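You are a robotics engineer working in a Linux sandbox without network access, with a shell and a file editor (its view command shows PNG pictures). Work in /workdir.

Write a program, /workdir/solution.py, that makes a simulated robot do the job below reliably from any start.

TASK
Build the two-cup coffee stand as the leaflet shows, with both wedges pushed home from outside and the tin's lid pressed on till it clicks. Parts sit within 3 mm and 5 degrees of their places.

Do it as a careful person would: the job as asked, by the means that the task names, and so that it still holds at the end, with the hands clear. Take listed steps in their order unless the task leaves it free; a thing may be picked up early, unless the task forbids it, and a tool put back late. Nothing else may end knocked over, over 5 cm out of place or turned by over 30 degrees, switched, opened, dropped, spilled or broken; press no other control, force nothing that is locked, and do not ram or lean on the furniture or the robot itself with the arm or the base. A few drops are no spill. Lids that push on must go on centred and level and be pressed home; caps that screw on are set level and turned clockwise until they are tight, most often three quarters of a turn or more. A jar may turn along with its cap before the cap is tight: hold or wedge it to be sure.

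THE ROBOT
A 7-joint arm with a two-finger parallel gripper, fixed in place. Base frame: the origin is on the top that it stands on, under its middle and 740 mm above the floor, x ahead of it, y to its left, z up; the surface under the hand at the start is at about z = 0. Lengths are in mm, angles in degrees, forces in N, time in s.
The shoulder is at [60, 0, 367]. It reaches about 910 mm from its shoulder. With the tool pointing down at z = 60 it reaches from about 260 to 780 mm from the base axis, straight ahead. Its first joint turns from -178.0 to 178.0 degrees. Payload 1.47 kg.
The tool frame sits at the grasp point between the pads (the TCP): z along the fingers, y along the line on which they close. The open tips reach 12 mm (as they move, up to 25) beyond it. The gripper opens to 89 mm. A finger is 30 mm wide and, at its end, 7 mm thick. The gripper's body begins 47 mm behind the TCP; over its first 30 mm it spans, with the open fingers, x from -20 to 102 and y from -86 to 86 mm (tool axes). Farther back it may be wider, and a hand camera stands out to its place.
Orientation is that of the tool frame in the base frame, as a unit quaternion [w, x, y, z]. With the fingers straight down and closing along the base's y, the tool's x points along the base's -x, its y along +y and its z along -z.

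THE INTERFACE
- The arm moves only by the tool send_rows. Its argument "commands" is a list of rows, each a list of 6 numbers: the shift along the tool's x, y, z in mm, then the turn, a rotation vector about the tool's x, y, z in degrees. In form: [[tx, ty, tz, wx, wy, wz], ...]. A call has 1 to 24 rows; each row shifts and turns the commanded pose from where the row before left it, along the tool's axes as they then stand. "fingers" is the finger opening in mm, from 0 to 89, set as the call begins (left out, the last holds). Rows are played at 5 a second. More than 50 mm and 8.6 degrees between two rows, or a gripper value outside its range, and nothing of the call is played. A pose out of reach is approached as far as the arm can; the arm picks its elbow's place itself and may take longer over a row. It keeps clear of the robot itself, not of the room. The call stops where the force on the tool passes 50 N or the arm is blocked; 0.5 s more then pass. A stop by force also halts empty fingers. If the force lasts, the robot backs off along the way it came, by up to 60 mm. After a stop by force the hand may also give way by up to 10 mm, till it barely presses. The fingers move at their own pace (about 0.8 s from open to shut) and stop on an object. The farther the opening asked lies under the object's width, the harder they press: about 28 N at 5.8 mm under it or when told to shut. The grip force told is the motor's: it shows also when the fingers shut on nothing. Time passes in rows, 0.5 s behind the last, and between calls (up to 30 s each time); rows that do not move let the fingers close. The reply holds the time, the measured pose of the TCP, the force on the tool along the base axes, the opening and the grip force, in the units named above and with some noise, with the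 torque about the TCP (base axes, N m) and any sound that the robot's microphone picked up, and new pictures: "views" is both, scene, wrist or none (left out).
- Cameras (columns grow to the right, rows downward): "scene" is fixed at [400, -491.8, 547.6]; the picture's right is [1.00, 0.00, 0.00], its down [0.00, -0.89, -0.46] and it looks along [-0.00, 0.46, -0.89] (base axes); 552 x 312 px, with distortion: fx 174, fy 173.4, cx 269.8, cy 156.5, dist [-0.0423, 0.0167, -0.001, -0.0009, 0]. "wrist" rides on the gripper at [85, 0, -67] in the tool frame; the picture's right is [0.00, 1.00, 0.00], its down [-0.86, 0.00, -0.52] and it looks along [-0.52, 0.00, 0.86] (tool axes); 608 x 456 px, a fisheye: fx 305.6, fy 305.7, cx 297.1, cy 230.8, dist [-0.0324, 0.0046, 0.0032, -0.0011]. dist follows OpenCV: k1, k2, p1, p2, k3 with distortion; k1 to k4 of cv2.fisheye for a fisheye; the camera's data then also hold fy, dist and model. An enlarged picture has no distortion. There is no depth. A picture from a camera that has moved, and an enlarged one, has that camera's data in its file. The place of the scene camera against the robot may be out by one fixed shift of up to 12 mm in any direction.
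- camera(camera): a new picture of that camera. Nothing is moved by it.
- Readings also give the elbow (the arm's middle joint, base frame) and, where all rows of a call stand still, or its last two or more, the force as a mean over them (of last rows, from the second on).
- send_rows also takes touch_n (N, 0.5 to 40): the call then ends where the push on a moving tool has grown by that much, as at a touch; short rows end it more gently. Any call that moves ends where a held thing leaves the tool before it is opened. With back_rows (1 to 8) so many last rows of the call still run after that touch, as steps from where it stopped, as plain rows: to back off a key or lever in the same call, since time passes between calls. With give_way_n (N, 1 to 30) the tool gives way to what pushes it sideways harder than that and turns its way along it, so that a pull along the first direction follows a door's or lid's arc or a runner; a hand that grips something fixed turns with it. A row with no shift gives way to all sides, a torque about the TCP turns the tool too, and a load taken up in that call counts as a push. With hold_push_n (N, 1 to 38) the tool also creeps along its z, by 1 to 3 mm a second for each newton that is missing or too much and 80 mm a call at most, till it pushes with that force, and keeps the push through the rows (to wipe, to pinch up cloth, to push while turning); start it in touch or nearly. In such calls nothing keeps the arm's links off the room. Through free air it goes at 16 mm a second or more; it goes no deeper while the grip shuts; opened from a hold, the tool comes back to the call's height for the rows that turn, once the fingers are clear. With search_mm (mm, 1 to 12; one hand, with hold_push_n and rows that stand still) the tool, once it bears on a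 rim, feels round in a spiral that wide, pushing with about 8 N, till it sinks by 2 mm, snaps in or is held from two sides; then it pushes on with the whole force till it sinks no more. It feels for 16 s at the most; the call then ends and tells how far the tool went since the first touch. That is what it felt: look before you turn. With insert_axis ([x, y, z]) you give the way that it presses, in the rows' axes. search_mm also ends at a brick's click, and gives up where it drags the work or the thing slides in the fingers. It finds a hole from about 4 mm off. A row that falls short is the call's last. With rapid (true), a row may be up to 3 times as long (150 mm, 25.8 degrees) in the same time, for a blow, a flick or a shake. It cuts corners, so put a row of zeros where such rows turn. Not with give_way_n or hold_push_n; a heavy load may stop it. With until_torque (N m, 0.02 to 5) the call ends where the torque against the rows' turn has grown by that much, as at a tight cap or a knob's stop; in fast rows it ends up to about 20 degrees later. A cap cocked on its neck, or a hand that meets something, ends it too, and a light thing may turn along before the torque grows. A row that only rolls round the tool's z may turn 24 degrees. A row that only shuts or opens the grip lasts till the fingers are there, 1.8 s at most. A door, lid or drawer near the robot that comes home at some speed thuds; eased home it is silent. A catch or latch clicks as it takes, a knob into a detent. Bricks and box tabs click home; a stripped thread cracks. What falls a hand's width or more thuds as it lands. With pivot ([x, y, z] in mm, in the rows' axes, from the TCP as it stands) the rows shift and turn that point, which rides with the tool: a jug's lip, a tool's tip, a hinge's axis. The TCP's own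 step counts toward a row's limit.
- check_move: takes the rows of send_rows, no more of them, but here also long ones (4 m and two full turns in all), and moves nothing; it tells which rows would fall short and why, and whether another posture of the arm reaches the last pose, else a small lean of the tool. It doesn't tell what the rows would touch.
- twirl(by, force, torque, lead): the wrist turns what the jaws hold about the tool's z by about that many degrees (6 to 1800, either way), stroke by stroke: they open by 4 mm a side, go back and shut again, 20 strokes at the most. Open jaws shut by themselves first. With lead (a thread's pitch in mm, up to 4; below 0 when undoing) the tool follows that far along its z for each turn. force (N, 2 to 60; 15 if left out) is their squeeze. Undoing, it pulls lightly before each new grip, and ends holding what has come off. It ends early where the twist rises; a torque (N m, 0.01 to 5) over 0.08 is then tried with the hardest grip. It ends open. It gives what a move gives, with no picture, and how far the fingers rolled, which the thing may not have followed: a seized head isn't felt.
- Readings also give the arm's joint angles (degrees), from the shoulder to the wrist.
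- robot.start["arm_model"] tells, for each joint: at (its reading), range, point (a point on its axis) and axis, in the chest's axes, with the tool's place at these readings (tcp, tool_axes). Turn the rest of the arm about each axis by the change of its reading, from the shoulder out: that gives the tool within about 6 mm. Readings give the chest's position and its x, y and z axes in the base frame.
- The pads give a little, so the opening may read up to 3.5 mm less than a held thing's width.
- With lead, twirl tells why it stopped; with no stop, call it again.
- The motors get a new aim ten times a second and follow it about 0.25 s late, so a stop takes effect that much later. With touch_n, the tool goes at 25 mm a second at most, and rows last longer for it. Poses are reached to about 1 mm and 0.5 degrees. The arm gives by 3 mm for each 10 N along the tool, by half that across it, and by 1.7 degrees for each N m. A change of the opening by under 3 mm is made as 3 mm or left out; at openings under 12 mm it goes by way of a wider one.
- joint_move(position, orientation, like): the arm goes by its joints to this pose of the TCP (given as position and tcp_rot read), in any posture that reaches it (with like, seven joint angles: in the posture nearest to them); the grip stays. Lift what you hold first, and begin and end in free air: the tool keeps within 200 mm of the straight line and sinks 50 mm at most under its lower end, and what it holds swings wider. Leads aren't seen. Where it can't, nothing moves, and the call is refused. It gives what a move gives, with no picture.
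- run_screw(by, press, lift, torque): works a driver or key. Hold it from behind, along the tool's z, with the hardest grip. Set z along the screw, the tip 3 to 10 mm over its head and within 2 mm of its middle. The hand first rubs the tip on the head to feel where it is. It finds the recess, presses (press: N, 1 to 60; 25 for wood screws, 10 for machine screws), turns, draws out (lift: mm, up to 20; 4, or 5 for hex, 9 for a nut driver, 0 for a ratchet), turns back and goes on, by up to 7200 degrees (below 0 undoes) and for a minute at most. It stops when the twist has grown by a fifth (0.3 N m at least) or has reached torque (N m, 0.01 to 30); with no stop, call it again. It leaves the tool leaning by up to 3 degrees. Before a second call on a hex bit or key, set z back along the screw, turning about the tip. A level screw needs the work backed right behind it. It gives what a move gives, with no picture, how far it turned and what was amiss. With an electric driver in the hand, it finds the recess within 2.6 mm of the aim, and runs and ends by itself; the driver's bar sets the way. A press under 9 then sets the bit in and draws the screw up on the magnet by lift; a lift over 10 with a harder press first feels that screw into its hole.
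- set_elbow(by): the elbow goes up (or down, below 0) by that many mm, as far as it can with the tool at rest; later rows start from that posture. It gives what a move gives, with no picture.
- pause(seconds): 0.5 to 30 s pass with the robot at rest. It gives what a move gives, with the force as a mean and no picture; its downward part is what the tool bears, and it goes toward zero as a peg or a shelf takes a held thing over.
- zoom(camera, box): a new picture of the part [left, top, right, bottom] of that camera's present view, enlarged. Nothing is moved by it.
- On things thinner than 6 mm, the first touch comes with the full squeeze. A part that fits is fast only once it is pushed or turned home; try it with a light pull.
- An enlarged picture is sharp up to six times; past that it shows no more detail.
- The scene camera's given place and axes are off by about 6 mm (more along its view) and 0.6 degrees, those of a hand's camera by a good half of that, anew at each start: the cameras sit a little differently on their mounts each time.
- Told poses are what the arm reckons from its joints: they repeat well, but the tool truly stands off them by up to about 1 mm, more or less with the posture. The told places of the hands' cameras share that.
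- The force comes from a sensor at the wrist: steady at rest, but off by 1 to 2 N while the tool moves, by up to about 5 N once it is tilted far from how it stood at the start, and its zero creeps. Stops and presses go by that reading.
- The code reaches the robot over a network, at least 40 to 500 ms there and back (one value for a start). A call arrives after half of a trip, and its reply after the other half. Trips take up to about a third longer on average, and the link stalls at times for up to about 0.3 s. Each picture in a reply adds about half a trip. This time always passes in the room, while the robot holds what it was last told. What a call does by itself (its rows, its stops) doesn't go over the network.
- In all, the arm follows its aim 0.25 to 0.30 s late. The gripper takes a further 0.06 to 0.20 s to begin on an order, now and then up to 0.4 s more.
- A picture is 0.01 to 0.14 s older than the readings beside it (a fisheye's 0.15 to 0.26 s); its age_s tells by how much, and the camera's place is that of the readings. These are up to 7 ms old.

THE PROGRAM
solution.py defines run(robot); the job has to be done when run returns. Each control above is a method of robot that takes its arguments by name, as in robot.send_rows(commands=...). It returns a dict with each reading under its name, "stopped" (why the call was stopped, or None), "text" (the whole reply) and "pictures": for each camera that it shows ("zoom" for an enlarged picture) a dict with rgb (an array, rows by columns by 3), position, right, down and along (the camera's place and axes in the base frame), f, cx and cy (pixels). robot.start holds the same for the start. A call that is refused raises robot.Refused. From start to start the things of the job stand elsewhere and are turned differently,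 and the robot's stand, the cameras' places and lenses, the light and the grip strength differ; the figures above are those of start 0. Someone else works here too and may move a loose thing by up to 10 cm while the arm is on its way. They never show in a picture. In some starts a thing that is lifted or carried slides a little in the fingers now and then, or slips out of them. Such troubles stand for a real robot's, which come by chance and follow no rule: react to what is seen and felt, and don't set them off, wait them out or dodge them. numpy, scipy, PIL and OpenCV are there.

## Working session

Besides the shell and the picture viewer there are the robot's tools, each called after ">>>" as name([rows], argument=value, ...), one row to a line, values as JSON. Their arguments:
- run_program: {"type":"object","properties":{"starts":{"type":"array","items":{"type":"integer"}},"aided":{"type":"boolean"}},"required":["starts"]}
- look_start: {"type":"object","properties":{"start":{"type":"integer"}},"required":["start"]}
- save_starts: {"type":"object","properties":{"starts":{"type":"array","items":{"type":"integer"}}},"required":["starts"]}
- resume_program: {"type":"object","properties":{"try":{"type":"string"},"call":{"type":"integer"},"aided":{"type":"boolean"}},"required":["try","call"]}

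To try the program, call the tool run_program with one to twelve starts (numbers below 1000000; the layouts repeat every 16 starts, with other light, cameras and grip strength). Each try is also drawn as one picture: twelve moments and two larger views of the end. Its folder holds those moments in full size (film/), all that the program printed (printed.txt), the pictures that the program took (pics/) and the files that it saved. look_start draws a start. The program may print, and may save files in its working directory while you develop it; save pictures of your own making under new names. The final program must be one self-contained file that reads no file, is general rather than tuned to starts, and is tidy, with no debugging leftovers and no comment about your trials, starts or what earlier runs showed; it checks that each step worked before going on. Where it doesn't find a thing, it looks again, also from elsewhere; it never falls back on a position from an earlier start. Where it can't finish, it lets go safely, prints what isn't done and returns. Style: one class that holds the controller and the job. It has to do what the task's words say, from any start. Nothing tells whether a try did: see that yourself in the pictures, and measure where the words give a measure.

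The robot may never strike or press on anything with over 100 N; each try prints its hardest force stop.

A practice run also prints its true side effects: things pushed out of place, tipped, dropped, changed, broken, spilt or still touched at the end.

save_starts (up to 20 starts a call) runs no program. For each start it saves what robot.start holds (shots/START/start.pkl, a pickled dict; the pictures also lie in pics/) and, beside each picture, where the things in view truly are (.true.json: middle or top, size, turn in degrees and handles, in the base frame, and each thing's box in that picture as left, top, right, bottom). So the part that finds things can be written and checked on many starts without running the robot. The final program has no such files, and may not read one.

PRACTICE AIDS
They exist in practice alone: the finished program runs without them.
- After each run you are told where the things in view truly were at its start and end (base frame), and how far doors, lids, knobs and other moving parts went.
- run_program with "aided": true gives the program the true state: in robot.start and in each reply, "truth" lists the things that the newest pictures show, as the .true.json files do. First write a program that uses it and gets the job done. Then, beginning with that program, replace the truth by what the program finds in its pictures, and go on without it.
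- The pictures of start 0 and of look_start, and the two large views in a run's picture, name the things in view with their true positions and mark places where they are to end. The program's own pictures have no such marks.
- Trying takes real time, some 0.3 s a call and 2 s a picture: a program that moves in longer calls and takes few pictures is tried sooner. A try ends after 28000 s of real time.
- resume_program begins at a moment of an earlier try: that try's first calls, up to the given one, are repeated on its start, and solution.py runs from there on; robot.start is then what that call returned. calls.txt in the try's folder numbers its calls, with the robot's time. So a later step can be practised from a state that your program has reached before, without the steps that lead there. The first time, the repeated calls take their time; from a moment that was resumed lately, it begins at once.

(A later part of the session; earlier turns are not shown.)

```bash
cd /workdir; cat src/c_class.py
```

```text
class CoffeeStand:
    """The controller and the job."""

    def __init__(self, robot):
        self.robot = robot
        model = robot.start["arm_model"]
        chest = np.array(robot.start["chest position"], float)
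        self.arm = Record(axes=unit(np.array(model["axis"], float)), points=np.array(model["point"]) + chest,
                          at=np.array(model["at"]), limits=np.array(model["range"]), tool=pose(*(model["tcp"] + chest)))
        self.arm.tool[:3, :3] = Rotation.from_matrix(np.array(model["tool_axes"]).T).as_matrix()
        self.sounds = []
        self.note(robot.start)
        self.aim = self.tool
        self.fisheye = robot.start["pictures"]["wrist"]
        self.mount = inv(self.tool) @ camera_pose(self.fisheye)
        self.calibrated = False
        self.camera_error = np.zeros(6)
        self.surroundings = [self.thing("robot", pose())]
        self.things = []
        self.base = None
        self.clutter = 260
        self.held = None

    @staticmethod
    def thing(kind, T):
        """A thing at the pose T. Its place is told from the base; its seat is where it was put in, so many times."""
        return Record(kind=kind, shape=SHAPES[kind], T=T, place=None, seat=None, tries=0)

    # ------------------------------------------------------------ the arm's reach

    def forward(self, joints):
        """The tool's pose at these joint angles, and a point on each joint's axis and its direction."""
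        T, points, axes = np.eye(4), [], []
        turns = Rotation.from_rotvec(self.arm.axes * (joints - self.arm.at)[:, None], degrees=True).as_matrix()
        for axis, point, turn in zip(self.arm.axes, self.arm.points, turns):
            points.append(apply(T, point))
            axes.append(T[:3, :3] @ axis)
            link = np.eye(4)
            link[:3, :3], link[:3, 3] = turn, point - turn @ point
            T = T @ link
        return T @ self.arm.tool, np.array(points), np.array(axes)

    def posture(self, T):
        """Joint angles for a pose, with the elbow up and room left at every joint; None where there are none."""
        low, high = self.arm.limits.T
        wrist = apply(T, [0, 0, -247]) - SHOULDER
        bearing = np.degrees(np.arctan2(wrist[1], wrist[0]))
        joints = np.array([bearing, 0, 0, 125, 0, 45, wrap(bearing + 90 - yaw_of(T @ pose(yaw=90)) + 180)])
        joints = np.clip(joints, low + 10, high - 10)
        for _ in range(40):
            tool, points, axes = self.forward(joints)
            error = np.r_[T[:3, 3] - tool[:3, 3], 3.5 * untwist(T @ inv(tool))[3:]]
            jacobian = np.radians(np.vstack([np.cross(axes, tool[:3, 3] - points).T, 200 * axes.T]))
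            wish = np.array([*joints[:2], 0, *joints[3:6], np.clip(joints[6], low[6] + 25, high[6] - 25)])
            weight = np.where(wish != joints, 0.01, 0)
            step = np.linalg.solve(jacobian.T @ jacobian + np.diag(weight + 0.004),
                                   jacobian.T @ error + weight * (wish - joints))
            joints = np.clip(joints + step * min(1, 20 / np.abs(step).max()), low, high)
            if np.abs(step).max() < 0.2:
                break
        roomy = (np.minimum(joints - low, high - joints) > [10, 10, 10, 6, 60, 10, 12]).all()
        unfolded = norm((points[5] - SHOULDER)[:2]) > 145 and joints[3] > 44
        return joints if roomy and unfolded and norm(error) < 2 else None

    def within_reach(self, T):
        """The pose, moved to or from the shoulder as far as the arm needs, and turned a little if that is not enough."""
        outward = unit((T[:3, 3] - SHOULDER) * [1, 1, 0])
        if norm((T[:3, 3] - SHOULDER)[:2]) > 450:
            outward = -outward
        for turn in (0, 15, -15):
            for way in range(0, 200, 30 if turn else 15):
                near = shifted(turned(T, pose(*T[:3, 3]), turn), way * outward)
                if self.posture(near) is not None:
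                    return near
        return None

    def room(self, shape, T, others, enough=25):
        """The least gap between a shape and the other things."""
        for other in self.surroundings + others:
            enough = gap(shape, T, other.shape, other.T, enough)
        return enough

    def others(self, part):
        return [thing for thing in self.things if thing is not part]

    # ------------------------------------------------------------ moves

    def note(self, reply):
        w, x, y, z = reply["tcp_rot"]
        self.tool = pose(*reply["position"])
        self.tool[:3, :3] = Rotation.from_quat([x, y, z, w]).as_matrix()
        self.width = reply["gripper_width"]
        self.force = np.array(reply["force"], float)
        self.reply = reply
        self.sounds.append(reply.get("heard"))

    def send(self, rows, **options):
        self.note(self.robot.send_rows(commands=rows, **options))
        self.carry_along()

    def carry_along(self):
        """Keeps the held part's pose up to date, and notices when it has left the fingers."""
        if self.held:
            self.held.part.T = self.tool @ self.held.T
            if self.width < self.held.width - max(2.5, 0.3 * self.held.width):
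                part = self.held.part
                part.T, self.held, self.aim = self.held.origin, None, self.tool
                raise RuntimeError(f"the {part.kind} slipped out of the fingers")

    def move(self, goal, touch=None, pace=40):
        """Moves straight to the goal, with touch only till the push has grown by so much. True if it got there."""
        start, rows = self.aim, rows_along(self.aim, goal, pace) + [[0.0] * 6]
        for first in range(0, len(rows), 24):
            self.send(rows[first:first + 24], **({"touch_n": touch} if touch else {}))
            if self.reply["stopped"] or norm(self.tool[:3, 3] - goal[:3, 3]) > 6 and first + 24 >= len(rows):
                way = goal[:3, 3] - start[:3, 3]
                self.aim = between(start, goal, np.clip((self.tool - start)[:3, 3] @ way / (way @ way + 1e-9), 0, 1))
                if norm((self.aim - self.tool)[:3, 3]) > 3:
                    self.aim = self.tool
                return False
        self.aim = goal
        return True

    def go(self, goal, touch=None, pace=40):
        """A move through what should be free air."""
        start = self.aim
        if goal is None:
            raise RuntimeError("a pose is out of reach")
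        if not self.move(goal, touch, pace):
            reason = self.reply["stopped"] or "out of reach"
            self.move(between(self.aim, start, min(1, 15 / (norm((start - self.aim)[:3, 3]) + 1e-9))))
            raise RuntimeError(f"a move ended early: {reason}")

    def feasible(self, rows):
        return "fall short" not in self.robot.check_move(commands=rows)["text"]

    def fingers(self, opening):
        self.send([[0.0] * 6] * 2, fingers=float(np.clip(opening, 0, 89)))

    def hang(self, T):
        """How far the hand and what it holds reach below the TCP."""
        points = hand_shape(20).corners
        if self.held:
            points = np.vstack([points, apply(self.held.T, self.held.part.shape.corners)])
        return T[2, 3] - apply(T, points)[:, 2].min()

    def travel(self, goal):
        """Goes to a pose in free air, over everything that stands near the way."""
        if goal is None:
            raise RuntimeError("a pose is out of reach")
        start, way, height = self.aim[:2, 3], (goal - self.aim)[:2, 3], self.clutter
        for thing in self.others(self.held and self.held.part):
            middle = apply(thing.T, thing.shape.middle)[:2]
            nearest = start + way * np.clip((middle - start) @ way / (way @ way + 1e-9), 0, 1)
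            if norm(middle - nearest) < 170 + thing.shape.radius:
                height = max(height, highest(thing.shape, thing.T))
        height += 35 + max(self.hang(self.aim), self.hang(goal))
        up, over = (self.within_reach(raised(T, max(0, height - T[2, 3]))) for T in (self.aim, goal))
        if up is not None and up[2, 3] > self.aim[2, 3] + 1:
            self.go(up)
        self.swing(over)
        if norm(over - goal) > 0.01:
            self.go(goal)

    def swing(self, goal, tries=2):
        """Goes by the joints; where the arm finds no way, in two halves."""
        joints = None if goal is None else self.posture(goal)
        if joints is None:
            raise RuntimeError("a pose is out of reach")
        x, y, z, w = Rotation.from_matrix(goal[:3, :3]).as_quat()
        try:
            self.note(self.robot.joint_move(position=goal[:3, 3].tolist(), orientation=[w, x, y, z], like=joints.tolist()))
        except self.robot.Refused as refusal:
            if norm((goal - self.aim)[:3, 3]) < 250 and self.feasible(rows_along(self.aim, goal, 150)):
                self.go(goal, pace=30)
                return
            if not tries:
                raise RuntimeError(f"the arm finds no way: {refusal}") from None
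            half = self.forward((joints + self.reply["joint angles"]) / 2)[0]
            half = self.within_reach(raised(half, max(0, min(goal[2, 3], self.aim[2, 3]) - half[2, 3])))
            if half is not None:
                self.swing(half, tries - 1)
            self.swing(goal, tries - 1)
            return
        self.aim = self.tool if self.reply["stopped"] else goal
        self.carry_along()
        if self.reply["stopped"]:
            raise RuntimeError(f"a move ended early: {self.reply['stopped']}")

    # ------------------------------------------------------------ looking

    def snap(self, centre=None, radius=None):
        """A picture of the wrist camera: the whole, or enlarged to show so much round a point."""
        if centre is None:
            picture = self.robot.camera(camera="wrist")["pictures"]["wrist"]
        else:
            camera = self.tool @ self.mount @ twist(self.camera_error)
            height, width = self.fisheye["rgb"].shape[:2]
            half = np.clip(self.fisheye["f"] * np.arctan(radius / norm(centre - camera[:3, 3])), 30, 200)
            u, v = np.clip(project(self.fisheye, camera, centre), half, [width - 1 - half, height - 1 - half])
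            corners = [int(u - half), int(v - half), int(u + half), int(v + half)]
            picture = self.robot.zoom(camera="wrist", box=corners)["pictures"]["zoom"]
        told = camera_pose(picture)
        return Record(lens=picture, rgb=picture["rgb"], log=np.log(picture["rgb"].astype(np.float32) + 25), told=told,
                      camera=told @ twist(self.camera_error), width=self.width,
                      tool=told @ inv(self.mount) if self.calibrated else self.tool)

    def close_up(self, part, margin=8):
        return self.snap(apply(part.T, part.shape.middle), part.shape.radius + margin)

    def viewpoint(self, point, yaw, lean, distance):
        """The tool's pose that shows a point from so far, a little over the picture's middle."""
        T = pointing_down(yaw, lean)
        sight = (T @ self.mount)[:3, :3] @ [0, -0.17, 0.985]
        return shifted(T, point - distance * sight - apply(T, self.mount[:3, 3]))

    def lookout(self, point, side=0):
        """The tool's pose that has the camera high over a point, with side more to one side; None if out of reach."""
        offset = point - SHOULDER
        bearing, reach = np.degrees(np.arctan2(offset[1], offset[0])), norm(offset[:2])
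        lean = np.interp(reach, [150, 450, 800], [10, -15, -40]) if not side else np.interp(reach, [500, 800], [0, -20])
        goal = self.viewpoint(point, bearing + 180 + side, lean, 330)
        for height in (260, 300, 340):
            T = self.within_reach(raised(goal, max(0, height + self.hang(goal) - goal[2, 3])))
            if T is not None and self.room(hand_shape(89), T, [], 15) >= 15:
                return T
        return None

    def views_of(self, point, radius):
        """Enlarged pictures of what lies round a point, from two sides that show it."""
        def screened(goal):
            eye = apply(goal, self.mount[:3, 3])
            return any(hidden(apply(inv(thing.T), [point + 20 * unit(eye - point)]), apply(inv(thing.T), eye), planes, 0)[0]
                       for thing in self.surroundings + self.things for planes in thing.shape.planes)

        views, goals = [], [self.lookout(point, side) for side in (40, -40, 100, -100, 0, 150, -150)]
        for goal in sorted((goal for goal in goals if goal is not None), key=screened)[:2]:
            self.travel(goal)
            views.append(self.snap(point, radius))
        return views

    def blockers(self, part, view):
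        hand = hand_shape(round(view.width + (2 if self.held else 0)), False)
        return [(hand, view.tool, 1.5)] + [(other.shape, other.T, 0.7) for other in self.others(part)]

    def fit(self, part, T, views, frame, spread, doubts=(1.5, 1, 0.7, 0.5, 0.35, 0.3), finger_views=()):
        """Moves a pose till the part's edges lie on those of the views; gives it and how well they then match.

        The pose changes in the axes of frame, in each of its six ways by about spread at most.
        With views of the open fingers, the camera's place on the hand is fitted too.
        """
        start, change, error, calibrate = T, np.zeros(6), self.camera_error.copy(), bool(finger_views)
        stiffness = 1 / np.maximum(np.r_[spread, np.array([8, 8, 8, 1, 1, 1]) * calibrate], 1e-4) ** 2
        for turn, doubt in enumerate(doubts):
            if turn % 3 == 0:
                outlines = [(view, 1, *outline(part.shape, T, view, self.blockers(part, view))) for view in views]
                outlines += [(view, 0, *outline(FINGERTIPS, view.tool, view, [])) for view in finger_views]
            slopes, offsets, strengths, weights = [], [], [], []
            for view, moves, points, across, along in outlines:
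                if len(points) < 25:
                    continue
                at = T if moves else view.tool
                points, across, along = apply(at, points), across @ at[:3, :3].T, along @ at[:3, :3].T
                offset, strength = edge_offsets(view, points, across, along, doubt)
                slopes.append(np.hstack([moves * levers(points, across, frame), -levers(points, across, view.camera)]))
                offsets.append(offset)
                strengths.append(strength)
                weights.append(np.full(len(points), (400 if moves else 1200) / len(points)))
            if not slopes:
                return start, 0.0
            slopes, (offsets, strengths, weights) = np.vstack(slopes), map(np.concatenate, (offsets, strengths, weights))
            weights *= strengths / (strengths + 0.1) * np.exp(-0.5 * (offsets / doubt) ** 2)
            step = np.zeros(12)
            for _ in range(4):
                trust = weights / (1 + ((offsets - slopes @ step) / (0.5 * doubt)) ** 2)
                step = np.linalg.solve(slopes.T @ (slopes * trust[:, None]) + np.diag(stiffness),
                                       slopes.T @ (trust * offsets) - stiffness * np.r_[change, error * calibrate])
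            change += step[:6]
            T = frame @ twist(change) @ inv(frame) @ start
            if calibrate:
                self.camera_error = error = error + step[6:]
                for view in [*views, *finger_views]:
                    view.camera = view.told @ twist(error)
        matched = np.clip(strengths / 0.045 - 1, 0, 1) * (np.abs(offsets - slopes @ step) < 0.4)
        return T, evenly(slopes[:, [0, 1, 5]]) @ matched

    def search(self, part, views, seeds, frame, reach, step=1, colour=None):
        """The poses of a part that lies like one of the seeds, but shifted in frame's xy plane; the likeliest first."""
        steps, middle, found = np.arange(-reach, reach + 0.1, step), apply(seeds[0], part.shape.middle), []
        shifts = grid(steps, steps, 0)[:, :2]
        sights = [(view, self.blockers(part, view) if step < 2 else [],
                   *edge_maps(view, norm(middle - view.camera[:3, 3]) / view.lens["f"] / step, colour)) for view in views]
        for T in seeds:
            scores = np.mean([edge_scores(part.shape, T, *sight, frame, shifts) for sight in sights], axis=0)
            scores -= 0.03 * norm(shifts, axis=1) / reach
            for rank in range(2):
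                best = scores.argmax()
                found.append((scores[best] - 0.03 * rank, shifted(T, frame[:3, :2] @ shifts[best])))
                scores[norm(shifts - shifts[best], axis=1) < 2.5 * step] = -1
        return [T for _, T in sorted(found, key=lambda pair: -pair[0])]

    def measure(self, part, view, reach=0, turns=(0,), spread=(3, 3, 0, 0, 0, 3), frame=None, least=0.42):
        """Updates a part's pose from a view, searching so far round it. False if its edges are not there."""
        frame = pose(*apply(part.T, part.shape.middle)) if frame is None else frame
        seeds = [turned(part.T, frame, turn) for turn in turns]
        starts = self.search(part, [view], seeds, frame, reach)[:3 + len(seeds)] if reach else []
        fits = [self.fit(part, T, [view], frame, spread) for T in [part.T] + starts]
        T, score = max(fits, key=lambda fit: fit[1] + 0.02 * (fit is fits[0]))
        self.last_fit = Record(T=T, share=score)
        if score < least:
            return False
        part.T = T
        return True

    def calibrate(self):
        """Finds how the camera truly sits on the hand, from views of the fingers and of the base all round."""
        base, views, finger_views = self.base, [], []
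        offset = base.T[:3, 3] - SHOULDER
        bearing = np.degrees(np.arctan2(offset[1], offset[0]))
        for side, lean, distance in ((-125, -20, 330), (-50, 0, 350), (15, 20, 380), (115, -15, 340)):
            goal = self.within_reach(self.viewpoint(base.T[:3, 3], bearing + 180 + side, lean, distance))
            if goal is None:
                continue
            self.travel(goal)
            self.fingers(89)
            views += [self.snap(apply(base.T, [0, y, 0]), 112) for y in (-80, 80)]
            finger_views.append(self.snap())
        self.mount = twist(np.mean([untwist(inv(view.tool) @ view.told) for view in finger_views]
                                   + [untwist(self.mount)], axis=0))
        for view in finger_views:
            view.tool = view.told @ inv(self.mount)
        best = Record(share=0, T=base.T, error=np.zeros(6))
        for start in (pose(), pose(), pose(4, 4), pose(-4, -4), pose(4, -4), pose(-4, 4)):
            T, share = self.fit(base, best.T @ start, views, best.T, (20, 20, 0.2, 0, 0, 5),
                                (5, 5, 4, 3, 3, 2, 2, 1.5, 1, 1, 0.7, 0.5, 0.4, 0.3, 0.3), finger_views)
            if share > best.share + 0.01:
                best = Record(share=share, T=pose(*T[:2, 3], BASE_TOP, yaw_of(T)), error=self.camera_error)
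            if best.share > 0.7 and start[0, 3]:
                break
        self.last_fit = best
        self.calibrated = best.share > 0.45
        base.T, self.camera_error = best.T, best.error * self.calibrated
        return self.calibrated

    # ------------------------------------------------------------ finding

    def scan(self, points, side=0):
        """Whole pictures from over these points of the table."""
        views = []
        self.fingers(89)
        for point in points:
            goal = self.lookout(np.r_[point, 0], side)
            if goal is not None:
                self.travel(goal)
                views.append(self.snap())
                views[-1].colours = colour_maps(views[-1].rgb)
        return views

    def confirm(self, part):
        """Looks from above whether a part is about where it is thought to be, and measures it."""
        if not self.calibrated:
            return self.calibrate()
        goal = self.lookout(apply(part.T, part.shape.middle))
        if goal is None:
            return False
        self.travel(goal)
        turns = np.array(TURNS.get(part.kind, (0, 1.5, -1.5)))
        turns = np.r_[turns, turns + 180] if part.kind == "wedge" else turns
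        return self.measure(part, self.close_up(part, 22), reach=12, turns=turns, least=0.25 if part.kind in RACKS else 0.42)

    def discover(self, kind, views):
        """Finds a standing thing by its colours, in the views or else in new ones, and makes sure of it by its edges."""
        part = self.thing(kind, pose())
        self.base = self.base or part
        for side in (None, 0, 60, -60):
            views = views if side is None else self.scan(SCAN, side)
            for view in views:
                view.camera = view.told @ twist(self.camera_error)
            for part.T in likely_poses(kind, views, self.things):
                if self.confirm(part):
                    return part
        raise RuntimeError(f"the {kind} is nowhere to be seen")

    def survey(self):
        """Finds the base, the two racks with what they hold, and the loose parts."""
        views = self.scan(SCAN)
        self.things.append(self.discover("base", views))
        for name, held in RACKS.items():
            rack = self.discover(name, views)
            self.things += [self.thing(kind, rack.T @ place) for kind, place in held]
        self.surroundings.append(self.thing("leaflet and wall", self.things[1].T))
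        self.clutter = 120
        for kind in LOOSE:
            self.things.append(self.discover(kind, views))
        self.map_table()

    def map_table(self):
        """Notes where there is known to be table: among all the things, and among the small loose ones."""
        small = [ring(40, 0, *thing.T[:2, 3], 8) for thing in self.things if thing.kind in LOOSE[1:]]
        every = small + [apply(thing.T, thing.shape.corners) for thing in self.things]
        self.table, self.field = (np.insert(ConvexHull(np.vstack(points)[:, :2]).equations, 2, 0, 1) for points in (every, small))

    def judge(self, part, start, views, tilt):
        """Fits a pose, free to tilt by about so much, to the views; gives how well it shows in each, and the pose."""
        frame, scores = pose(*apply(start, part.shape.middle)), []
        T = self.fit(part, start, views, frame, (3, 3, 0.7 * tilt, tilt, tilt, 4), (2, 2, 1.5, 1.5, 1, 1, 0.7, 0.5, 0.35))[0]
        for view in views:
            shown, whole = (len(outline(part.shape, T, view, blockers)[0]) for blockers in (self.blockers(part, view), []))
            score = self.fit(part, T, [view], frame, (0.7, 0.7, 0, 0, 0, 0), (0.7, 0.5, 0.35, 0.3))[1]
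            scores.append(score * min(1, 0.4 + shown / (whole + 1)))
        possible = lowest(part.shape, T) > -5 and (part.kind != "board" or tilt_of(T) < 90)
        return possible * (min(scores) + np.mean(scores)) / 2, T

    def any_attitude(self, part, views, point, reach):
        """The likeliest poses of a part that lies or leans anyhow near a point, by a search from coarse to fine."""
        def varied(T):
            middle = pose(*apply(T, shape.middle))
            T = middle @ twist(step * np.r_[0, 0, 1.2, [80 / shape.radius] * 3] * chance.normal(size=6)) @ inv(middle) @ T
            if step > 2 and chance.random() < 0.4:
                T = T @ pose(yaw=chance.uniform(0, 360))
            return raised(T, max(0, -2 - lowest(shape, T)))

        shape, chance = part.shape, np.random.default_rng(0)
        seeds = [grounded(shape, twist(np.r_[0, 0, 0, turn])) for turn in Rotation.random(4000, chance).as_rotvec(degrees=True)]
        seeds = sorted(seeds, key=lambda T: apply(T, shape.centre)[2] * chance.uniform(0.3, 1))[:1500]
        seeds = [shifted(T, point + [0, 0, chance.uniform(0, 20)]) for T in seeds]
        for step, keep in ((5, 60), (4, 40), (3, 25), (2, 12), (1.5, 10)):
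            best = []
            for T in self.search(part, views, seeds, pose(), reach, step, COLOURS[part.kind]):
                if len(best) < keep and all(np.abs(apply(T - other, shape.corners)).max() > 2 * step for other in best):
                    best.append(T)
            seeds, reach = best + [varied(T) for T in best for _ in range(18)], 2 * step
        return best

    def make_out(self, part, point, seeds, reach, anyhow=False):
        """The pose of a part that lies near a point like one of the seeds, or else anyhow, and how well it shows."""
        views, fits = self.views_of(point, part.shape.radius + reach + 25 * anyhow + 5), [(0, None)]
        if len(views) == 2:
            fits += [self.judge(part, T, views, 1) for T in self.search(part, views, seeds, pose(), reach)[:10]]
            if anyhow and max(score for score, _ in fits) < 0.72:
                starts = self.any_attitude(part, views, np.r_[point[:2], lowest(part.shape, seeds[0])], reach + 20)
                fits += [(score - 0.04, T) for score, T in (self.judge(part, T, views, 4) for T in starts)]
        self.last_fit = Record(views=views, fits=fits)
        return max(fits, key=lambda fit: fit[0])

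    def find_again(self, part, near, stood=True):
        """Finds a part that has fallen or been moved near a point: where it stood, in its seat, or lying anyhow.

        A doubtful match counts only once pictures from other sides have shown no better one.
        """
        for T in [part.T] * stood + ([] if part.place is None else [self.base.T @ part.place]):
            middle = apply(T, part.shape.middle)
            if norm((middle - near)[:2]) < 60 + part.shape.radius / 2:
                score, T = self.make_out(part, middle, [T], 8)
                if score > 0.5:
                    part.T = T
                    return
        yaws = np.linspace(0, 360, int(1.5 * part.shape.radius), endpoint=False)
        others, here, best = self.others(part), [near[:2]], (0, None)
        for points, side, enough in ((here, 0, 0.68), (here, 70, 0.6), (here, -70, 0.55), (SCAN, 0, 0.5), (SCAN, 60, 0.5),
                                     (SCAN, -60, 0.5)):
            places = patches(part.kind, self.scan(points, side), others)
            places = sorted(places, key=lambda place: norm((place - near)[:2]))[:4]
            if side == 70:
                places.append(np.r_[near[:2], level_under(near, others)])
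            for place in places:
                seeds = [pose(*place, yaw) @ rest for rest in rests(part.kind)
                         for yaw in (yaws[:1] if part.kind in ROUND and abs(rest[2, 2]) > 0.99 else yaws)]
                found = self.make_out(part, apply(seeds[0], part.shape.middle), seeds, 22, anyhow=True)
                best = max(best, found, key=lambda fit: fit[0])
                if best[0] > 0.68:
                    break
            if best[0] > enough:
                part.T = best[1]
                return
        raise RuntimeError(f"the {part.kind} is nowhere to be seen")
```

```bash
cd /workdir; sed -n 1,420p src/d_job.py
```

```text
    # ------------------------------------------------------------ planning

    def hover(self, T):
        """The pose from which the hand comes down to T."""
        return self.within_reach(T @ pose(z=-85))

    def grip_room(self, grip, T, others, opening=None):
        """The room that the hand has at the tool pose T and on its way there; below 0 where it cannot get there."""
        opened, shut = hand_shape(opening or grip.opening), hand_shape(grip.width)
        if lowest(shut, T) < 1 or apply(T, opened.pieces[-3])[:, 2].min() < 8:
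            return -1
        room = self.room(opened, T, others)
        if room < 0 or self.posture(T) is None or self.posture(T @ pose(z=-25)) is None:
            return -1
        hover = self.hover(T)
        if hover is None:
            return -1
        for shape, at in [(shut, T), (opened, T @ pose(z=-25))] + [(opened, raised(hover, by)) for by in (0, 70, 140)]:
            if room > 0:
                room = self.room(shape, at, others, room)
        return room

    def strain(self, T):
        """A cost for a wrist that is wound far round."""
        joints = self.posture(T)
        return np.inf if joints is None else max(0, abs(joints[6]) - 60) / 25

    def spin_for(self, part, grip):
        """The turn about its own axis that a part is best put in with, or None if the hand has no room there."""
        options, seat, fit = [], self.base.T @ part.place, FITS[part.kind]
        for spin in SPINS.get(part.kind, (0,)):
            T = raised(seat, grip.drop) @ pose(yaw=spin) @ grip.T
            over = raised(T, fit.depth + 45)
            if part.kind == "wedge":
                T, over = shifted(T, -14 * seat[:3, 0]), shifted(over, -46 * seat[:3, 0])
            room = self.grip_room(grip, T, self.others(part), grip.width + 6)
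            if room > 0.3 and self.posture(over) is not None:
                if not spin and part.kind not in ROUND:
                    return 0
                options.append((self.strain(T) - min(room, 12), spin))
        return min(options)[1] if options else None

    def choose_grip(self, part, refused):
        """The best grip for a part where it lies now; its spin is None if the part has to be set down again."""
        best, least = None, np.inf
        for grip in grips_for(part.kind, part.T):
            if grip.cost >= least:
                break
            if grip.number in refused or not fits_round(part.kind, grip):
                continue
            room = self.grip_room(grip, part.T @ grip.T, self.others(part))
            if room < 1:
                continue
            cost, grip.spin = grip.cost + 2 * max(0, 10 - room) + self.strain(part.T @ grip.T), None
            if cost < least and grip.final and part.place is not None:
                grip.spin = self.spin_for(part, grip)
                cost += 30 if grip.spin is None else 25 * (grip.spin != 0 and part.kind in FRONTED)
            if cost < least and grip.spin is None:
                cost += way_down(part.shape, part.T, grip)[1]
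            if cost < least:
                best, least = grip, cost
        if best is None:
            raise RuntimeError(f"the hand has no room to take the {part.kind}")
        return best

    def final_grips(self, part, T):
        """The grips that take a part which lies like T straight to its place."""
        return [grip for grip in grips_for(part.kind, T)
                if grip.final and (not grip.lean or tilt_of(T) > 45) and fits_round(part.kind, grip)
                and (part.place is None or part.kind in ROUND or self.spin_for(part, grip) is not None)]

    def with_stand(self, part):
        """The other things, and those that the finished stand will add."""
        return self.others(part) + [self.thing(kind, self.base.T @ place) for kind, place in STEPS]

    @staticmethod
    def spots(area, near, inner=230):
        """Points of an area of the table that are within easy reach, the nearest to a point first."""
        spots = grid(range(-300, 700, 20), range(-800, 800, 20), 0)
        reach = norm((spots - SHOULDER)[:, :2], axis=1)
        spots = spots[(depth_outside(spots, area) < 0) & (reach > inner) & (reach < 620), :2]
        return spots[np.argsort(norm(spots - near[:2], axis=1))]

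    def free_spot(self, part, grip, origin):
        """A pose on the table, near the origin, where a part can be put with this grip and taken again with a better."""
        others, crowd = self.others(part), self.with_stand(part)
        attitude = way_down(part.shape, origin, grip)[0]
        finals = self.final_grips(part, grounded(part.shape, attitude))
        for wanted in (45, 25, 12):
            for spot in self.spots(self.field, origin[:3, 3], 400):
                for turn in sorted(range(-150, 181, 30), key=abs):
                    T = pose(*spot, 0, turn) @ attitude
                    if self.room(part.shape, T, crowd, wanted) < wanted:
                        if part.shape.radius > 60:
                            continue
                        break
                    if self.grip_room(grip, T @ grip.T, others) > min(wanted, 10) - 2 and (not finals or any(
                            self.grip_room(final, T @ final.T, crowd) > min(wanted, 20) - 2 for final in finals)):
                        return T
        raise RuntimeError(f"there is no free spot for the {part.kind}")

    def drag_spot(self, part, grip, origin):
        """A pose on the table to which a part can be dragged with this grip, and where a better grip has room."""
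        others, finals = self.others(part), self.final_grips(part, origin)
        for wanted in (8, 3):
            for spot in self.spots(self.table, origin[:3, 3], 240)[:60]:
                for turn in (0, 10, -10, 20, -20):
                    T = pose(*spot, 0, yaw_of(origin) + turn)
                    if (all(self.room(part.shape, between(origin, T, share), others) > share * wanted for share in (1, .6, .3))
                            and self.grip_room(grip, T @ grip.T, others) > 2
                            and any(self.grip_room(final, T @ final.T, others) > wanted for final in finals)):
                        return T
        raise RuntimeError(f"there is no free spot for the {part.kind}")

    # ------------------------------------------------------------ taking

    def pick(self, part):
        """Takes a part and lifts it clear."""
        refused, just_found = set(), False
        for _ in range(8):
            grip, planned = self.choose_grip(part, refused), part.T
            self.fingers(grip.opening)
            self.travel(self.hover(part.T @ grip.T))
            if not (self.measure(part, self.close_up(part, 14), reach=8, turns=TURNS.get(part.kind, (0,))) or just_found):
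                self.find_again(part, apply(part.T, part.shape.middle))
                just_found = apart(part.shape, part.T, planned) < 4
                continue
            if apart(part.shape, part.T, planned) > 6:
                continue
            hover, T = self.aim, part.T @ grip.T
            if not self.feasible(rows_along(hover, T @ pose(z=-25), 20) + rows_along(T @ pose(z=-25), T, 13)):
                refused.add(grip.number)
                continue
            there = self.move(T @ pose(z=-25), touch=4) and self.move(T, touch=4)
            if there and self.grasp(part, grip, just_found):
                if not self.dragged(part, grip):
                    self.lift(part)
                return
            self.fingers(grip.opening)
            self.move(T @ pose(z=min(-25, (inv(T) @ self.aim)[2, 3])))
            self.move(hover)
            self.look_round(part)
            just_found = apart(part.shape, part.T, planned) < 4
            if just_found and not there:
                refused.add(grip.number)
        raise RuntimeError(f"the {part.kind} could not be taken")

    @staticmethod
    def dragged(part, grip):
        """A board that cannot be lifted to its place from where it lies is dragged, with the fingers loose in its holes."""
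        return part.kind == "board" and grip.spin is None

    def look_round(self, part):
        """Measures a part and its loose neighbours anew."""
        near = apply(part.T, part.shape.middle)
        self.find_again(part, near)
        for other in self.others(part):
            middle = apply(other.T, other.shape.middle)
            if other.kind in LOOSE and other.seat is None and norm(middle - near) < 160 and not self.confirm(other):
                self.find_again(other, middle)

    def grasp(self, part, grip, just_found):
        """Shuts the fingers on the part if it is still between them."""
        planned = part.T
        seen = self.measure(part, self.close_up(part), spread=(1, 1, 0, 0, 0, 1), least=0.33)
        if not (seen or just_found) or apart(part.shape, part.T, planned) > 2.5:
            return False
        self.fingers(grip.width + 1.5 if self.dragged(part, grip) else 0)
        if not grip.width - 5.5 < self.width < grip.width + 2.5:
            return False
        in_hand = inv(self.tool) @ part.T
        in_hand[1, 3] -= (in_hand @ grip.T)[1, 3]
        in_hand = in_hand @ grip.aligned
        self.held, part.seat = Record(part=part, T=in_hand, width=self.width, grip=grip, origin=part.T), None
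        return True

    def lift(self, part):
        """Draws the held part out of where it stands, and backs away along the fingers."""
        in_slot = lowest(part.shape, part.T) > 2
        self.go(raised(self.aim, FITS[part.kind].depth + 10) if in_slot else self.aim @ pose(z=-25), touch=20, pace=8)
        self.go(self.within_reach(self.aim @ pose(z=-60)), pace=25)

    def measure_held(self):
        """Measures how the part sits in the fingers, where it may have slid or swung; gives how well it showed."""
        part, grip = self.held.part, self.held.grip
        view = self.close_up(part, 20)
        expected, pads = view.tool @ self.held.T, view.tool @ pose(z=tip_reach(grip.width) - 8, roll=90)
        part.T, best = self.fit(part, expected, [view], pads, (0.5, 0.5, 0.3, 0.2, 0.3, 0.3))
        first = best
        if best < 0.85:
            seeds = [turned(expected, pads, turn) for turn in (1.5, -1.5, *range(-21, 22, 3)) if turn]
            seeds += [expected @ pose(yaw=turn) for turn in range(-16, 17, 4) if turn and part.kind == "cup"]
            for start in self.search(part, [view], [expected], pads, 25) + self.search(part, [view], seeds, pads, 16)[:12]:
                T, score = self.fit(part, start, [view], pads, (1, 1, 0.3, 0.2, 0.3, 0.7))
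                change = T @ inv(expected)
                slide = apply(change, pads[:3, 3]) - pads[:3, 3]
                score -= 0.04 + 0.008 * (norm([*slide[:2], max(0, slide[2])]) + norm(untwist(change)[3:]))
                if score > max(best, 0.35):
                    part.T, best = T, score
        self.last_fit = Record(T=part.T, share=best, first=first, view=view, expected=expected, pads=pads)
        self.held.T = inv(view.tool) @ part.T
        return best

    def over_bare_table(self, goal):
        """The tool's pose, moved sideways till the camera has nothing but the table behind the held part."""
        part, others = self.held.part, self.others(self.held.part)
        eye, middle = apply(goal, self.mount[:3, 3]), apply(goal @ self.held.T, part.shape.middle)
        behind = eye + (middle - eye) * eye[2] / max(eye[2] - middle[2], 1)
        for wanted in (60, 40, 25):
            for spot in self.spots(self.table, behind):
                T = shifted(goal, np.r_[spot, 0] - behind * [1, 1, 0])
                if (self.room(SHAPES["dish"], pose(*spot), others, wanted) >= wanted and self.posture(T) is not None
                        and self.room(hand_shape(40), T, others) > 20 < self.room(part.shape, T @ self.held.T, others)):
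                    return T
        return goal

    def release(self):
        """Lets go, at first so little that the part comes to rest between the pads, and takes the hand back."""
        grip, self.held = self.held.grip, None
        self.send([[0.0] * 6] * 6, fingers=min(89, self.width + 3.1))
        self.fingers(grip.width + 7)
        self.go(self.aim @ pose(z=-25), pace=12)
        self.fingers(grip.opening)
        self.go(self.within_reach(self.aim @ pose(z=-55)))

    def fetch(self, part):
        """Sets the held part down at a free spot, more upright if it had fallen over."""
        origin = self.held.origin
        spot = self.free_spot(part, self.held.grip, origin)
        self.travel(self.hover(spot @ inv(self.held.T)))
        self.measure_held()
        self.go(spot @ inv(self.held.T) @ pose(z=-25), touch=4)
        self.set_down(spot)
        if tilt_of(origin) > 10:
            self.find_again(part, apply(part.T, part.shape.middle), stood=False)

    def drag(self, part):
        """Presses the finger tips on the part's top, and slides it over the table with them."""
        origin = self.held.origin
        spot = self.drag_spot(part, self.held.grip, origin)
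        self.move(raised(self.aim, -8), touch=3, pace=2)
        self.move(raised(self.aim, -PRESS))
        start = self.aim
        for share in np.linspace(0.2, 1, 5):
            self.move(between(start, spot @ inv(origin) @ start, share), touch=20, pace=10)
        part.T, self.held = spot, None
        self.go(raised(self.aim, 15), pace=5)
        self.go(self.within_reach(self.aim @ pose(z=-65)), pace=20)

    def set_down(self, T):
        """Lowers the held part till it stands at about this pose, and lets go."""
        part, goal = self.held.part, T @ inv(self.held.T)
        if self.move(raised(goal, 5), touch=4):
            self.move(raised(goal, -3), touch=3, pace=1.5)
        part.T = shifted(T, (part.T - T)[:3, 3] * [1, 1, 0])
        self.release()

    # ------------------------------------------------------------ putting in

    def holder(self, kind, place):
        """The thing on the stand that takes a kind at a place."""
        parts = [thing for thing in self.things if thing.kind == HOLDERS.get(kind) and thing.place is not None]
        return min(parts, key=lambda part: norm((part.place - place)[:3, 3]), default=self.base)

    def seat_of(self, part):
        """Where a part has to go, measured on what it goes into."""
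        nominal, holder, was = self.base.T @ part.place, self.holder(part.kind, part.place), self.base.T
        if part.kind in ("rail", "board"):
            return nominal
        view = self.snap(nominal[:3, 3], 85 if holder is self.base else 60)
        if not self.measure(holder, view, spread=(1, 1, 0, 0, 0, 0.1), frame=nominal, least=0.4):
            self.measure(holder, view, reach=8, turns=(0, 1, -1, 2, -2), frame=nominal, least=0.5)
        if holder is self.base:
            self.follow_base(was)
            return self.base.T @ part.place
        seat = holder.T @ inv(holder.place) @ part.place
        if holder.kind in ROUND:
            return shifted(nominal, (seat - nominal)[:3, 3] * ([0.5, 0.5, 1] if part.kind in WITH_PLAY else 1))
        return seat

    def follow_base(self, was):
        """Moves what is built on the base along with it."""
        for part in self.things:
            if part.seat is not None:
                part.T, part.seat = self.base.T @ inv(was) @ part.T, self.base.T @ inv(was) @ part.seat

    def bring(self, over, low):
        """Measures the held part in the fingers and carries it by the pose over to the pose low."""
        self.travel(over @ inv(self.held.T))
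        if self.held.part.kind == "upright" or self.measure_held() < 0.6:
            self.travel(self.over_bare_table(self.aim))
            self.measure_held()
            self.travel(over @ inv(self.held.T))
        self.go(low @ inv(self.held.T), touch=4)

    def put(self, part):
        """Carries the held part to its seat, feels it in and presses it home."""
        fit, spin = FITS[part.kind], pose(yaw=self.held.grip.spin)
        seat = self.base.T @ part.place @ spin
        self.bring(raised(seat, fit.depth + 45), raised(seat, fit.depth + 14))
        seat = self.seat_of(part) @ spin
        self.sounds = []
        self.feel_in(part, seat)
        if part.kind in WITH_PLAY:
            self.move(shifted(self.aim, [*(seat - part.T)[:2, 3], 1.5]))
        self.press(part, seat)
        part.T, part.seat, part.tries = seat, seat, part.tries + 1
        self.release()

    def feel_in(self, part, seat):
        """Lowers the held part; where it catches on a rim, lifts it a little and tries beside that."""
        fit = FITS[part.kind]
        goal, level, steps = seat @ inv(self.held.T), fit.depth, (9, 6, 4, 2)
        for beside in SEARCH:
            for height in steps:
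                self.go(raised(goal, level + height), touch=6)
                miss = apply(seat, [*beside, fit.lead]) - apply(part.T, [0, 0, fit.lead])
                goal = shifted(goal, 0.6 * miss * [1, 1, 0])
            self.move(raised(goal, -2), touch=4, pace=2 if level < 20 else 3.5)
            level, steps = (part.T - seat)[2, 3], (2.5, 1.5)
            if level < fit.inside + self.held.grip.drop:
                return
        raise RuntimeError(f"the {part.kind} does not go in")

    def press(self, part, seat):
        """Presses the held part home; the arm gives way, so it is sent some way deeper than the seat."""
        fit = FITS[part.kind]
        self.move(raised(self.aim, (seat - part.T)[2, 3] - 0.5 * fit.push - 3), touch=fit.push, pace=1 + fit.push / 30)
        if (part.T - seat)[2, 3] > 3.5 + self.held.grip.drop or part.kind == "lid" and "snap" not in self.sounds:
            raise RuntimeError(f"the {part.kind} does not go home")

    def put_wedge(self, part):
        """Slides the held wedge into its hole from outside, as far as it goes freely.

        The uprights sway under the push, so a short way is checked against where the hole then is.
        """
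        seat, holder = self.base.T @ part.place, self.holder(part.kind, part.place)
        self.bring(seat @ pose(-46, 0, 50), seat @ pose(-46, 0, 12))
        seat, stood, height = self.seat_of(part), holder.T, 1.2
        for beside in (0, 1.5, -1.5, 3, -3):
            if not self.move(seat @ pose(-43, beside, height) @ inv(self.held.T), touch=4, pace=4):
                height = min(5, (inv(seat) @ part.T)[2, 3] + 1)
            self.move(seat @ pose(-14, beside, height) @ inv(self.held.T), touch=3, pace=2.5)
            entered = (inv(seat) @ part.T)[0, 3] > -27 or (inv(self.seat_of(part)) @ part.T)[0, 3] > -32
            holder.T = stood
            if entered:
                part.seat = seat
                self.release()
                return
            self.move(seat @ pose(-43, beside, height) @ inv(self.held.T), touch=8)
        raise RuntimeError("the wedge does not go in")

    def squeeze_home(self, part, seat):
        """Squeezes a wedge home against its tenon, since a plain push would slide the whole stand.

        The hand leans, so that the outer finger pushes low on the head while the inner one clears the wedge's tip.
        """
        def astride(opening, lean, slack=0):
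            sine, cosine = np.sin(np.radians(lean)), np.cos(np.radians(lean))
            height = max(4, 14 - opening * sine)
            outer_tip = pose(18 + slack - (opening - (23.5 - height) * sine) / cosine, 0, height, pitch=-lean)
            return seat @ outer_tip @ pose(opening / 2) @ attitude @ pose(z=-tip_reach(opening))

        def squeeze(lean, home):
            widths, under = [np.inf] * 3, 7
            while self.width > home + 0.8 and widths[-3] - self.width > 0.7:
                widths.append(self.width)
                goal = astride(max(self.width - 3.5, home), lean)
                self.send(rows_along(self.aim, goal, 40) + [[0.0] * 6], fingers=self.width - under)
                self.aim, under = goal, min(12, under + 2 * (widths[-1] - self.width < 1.5))

        attitude = min(pointing_down(90), pointing_down(-90), key=lambda T: self.strain(raised(seat @ T, 30)))
        self.fingers(80)
        self.travel(raised(astride(80, 11, 4), 55))
        self.go(astride(80, 11, 4), touch=4)
        self.go(astride(80, 11, 1))
        for _ in range(3):
            squeeze(11, 36.5)
            self.fingers(self.width + 6)
            self.go(astride(self.width, 0, 2))
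            squeeze(0, 34)
            self.fingers(0)
            home = self.width < 34.8
            self.fingers(self.width + 12)
            if home:
                break
            self.go(astride(self.width, 11, 2))
        part.T, part.seat, part.tries = seat, seat, part.tries + 1
        self.go(raised(self.aim, 65))

    def seated(self, part):
        """Looks whether a part sits in its seat; more loosely for those that their slots leave no choice."""
        view, turns = self.close_up(part, 12), (0,) if part.kind in ROUND else (0, 4, -4)
        if part.kind == "scoop":
            leans = [part.seat @ pose(pitch=pitch, roll=roll) for pitch in (0, 2, -2, 4, -4) for roll in (0, 3.5, -3.5)]
            part.T = max((self.fit(part, T, [view], part.seat, (0.5, 0.5, 0.5, 2, 2, 2)) for T in leans),
                         key=lambda fit: fit[1] - 0.015 * tilt_of(fit[0]))[0]
        if not self.measure(part, view, 8, turns, (2, 2, 1, 2, 2, 2)):
            raise RuntimeError(f"the {part.kind} is not seen in its place")
        turn = untwist(inv(part.seat) @ part.T)[3:] if part.kind not in ROUND else tilt_of(part.T)
        facing = part.kind not in FRONTED or abs(yaw_of(inv(self.base.T @ part.place) @ part.seat)) < 10
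        slack = 2 if part.kind in ("upright", "rail", "board", "lid") or part.tries > 2 else 1
        self.report(part)
        return facing and apart(part.shape, part.T, part.seat) < 2.5 * slack and norm(turn) < 3.5 * slack

    # ------------------------------------------------------------ the job

    def persist(self, part, attempt):
        """Repeats an attempt on a part till it gives True, and gets over the troubles on the way."""
        troubles, recovered = [], True
        for _ in range(16):
            try:
                if not recovered:
                    self.recover(part, troubles[-1])
                recovered = True
                if attempt(part):
                    return
            except RuntimeError as trouble:
                troubles, recovered = troubles + [trouble], False
```

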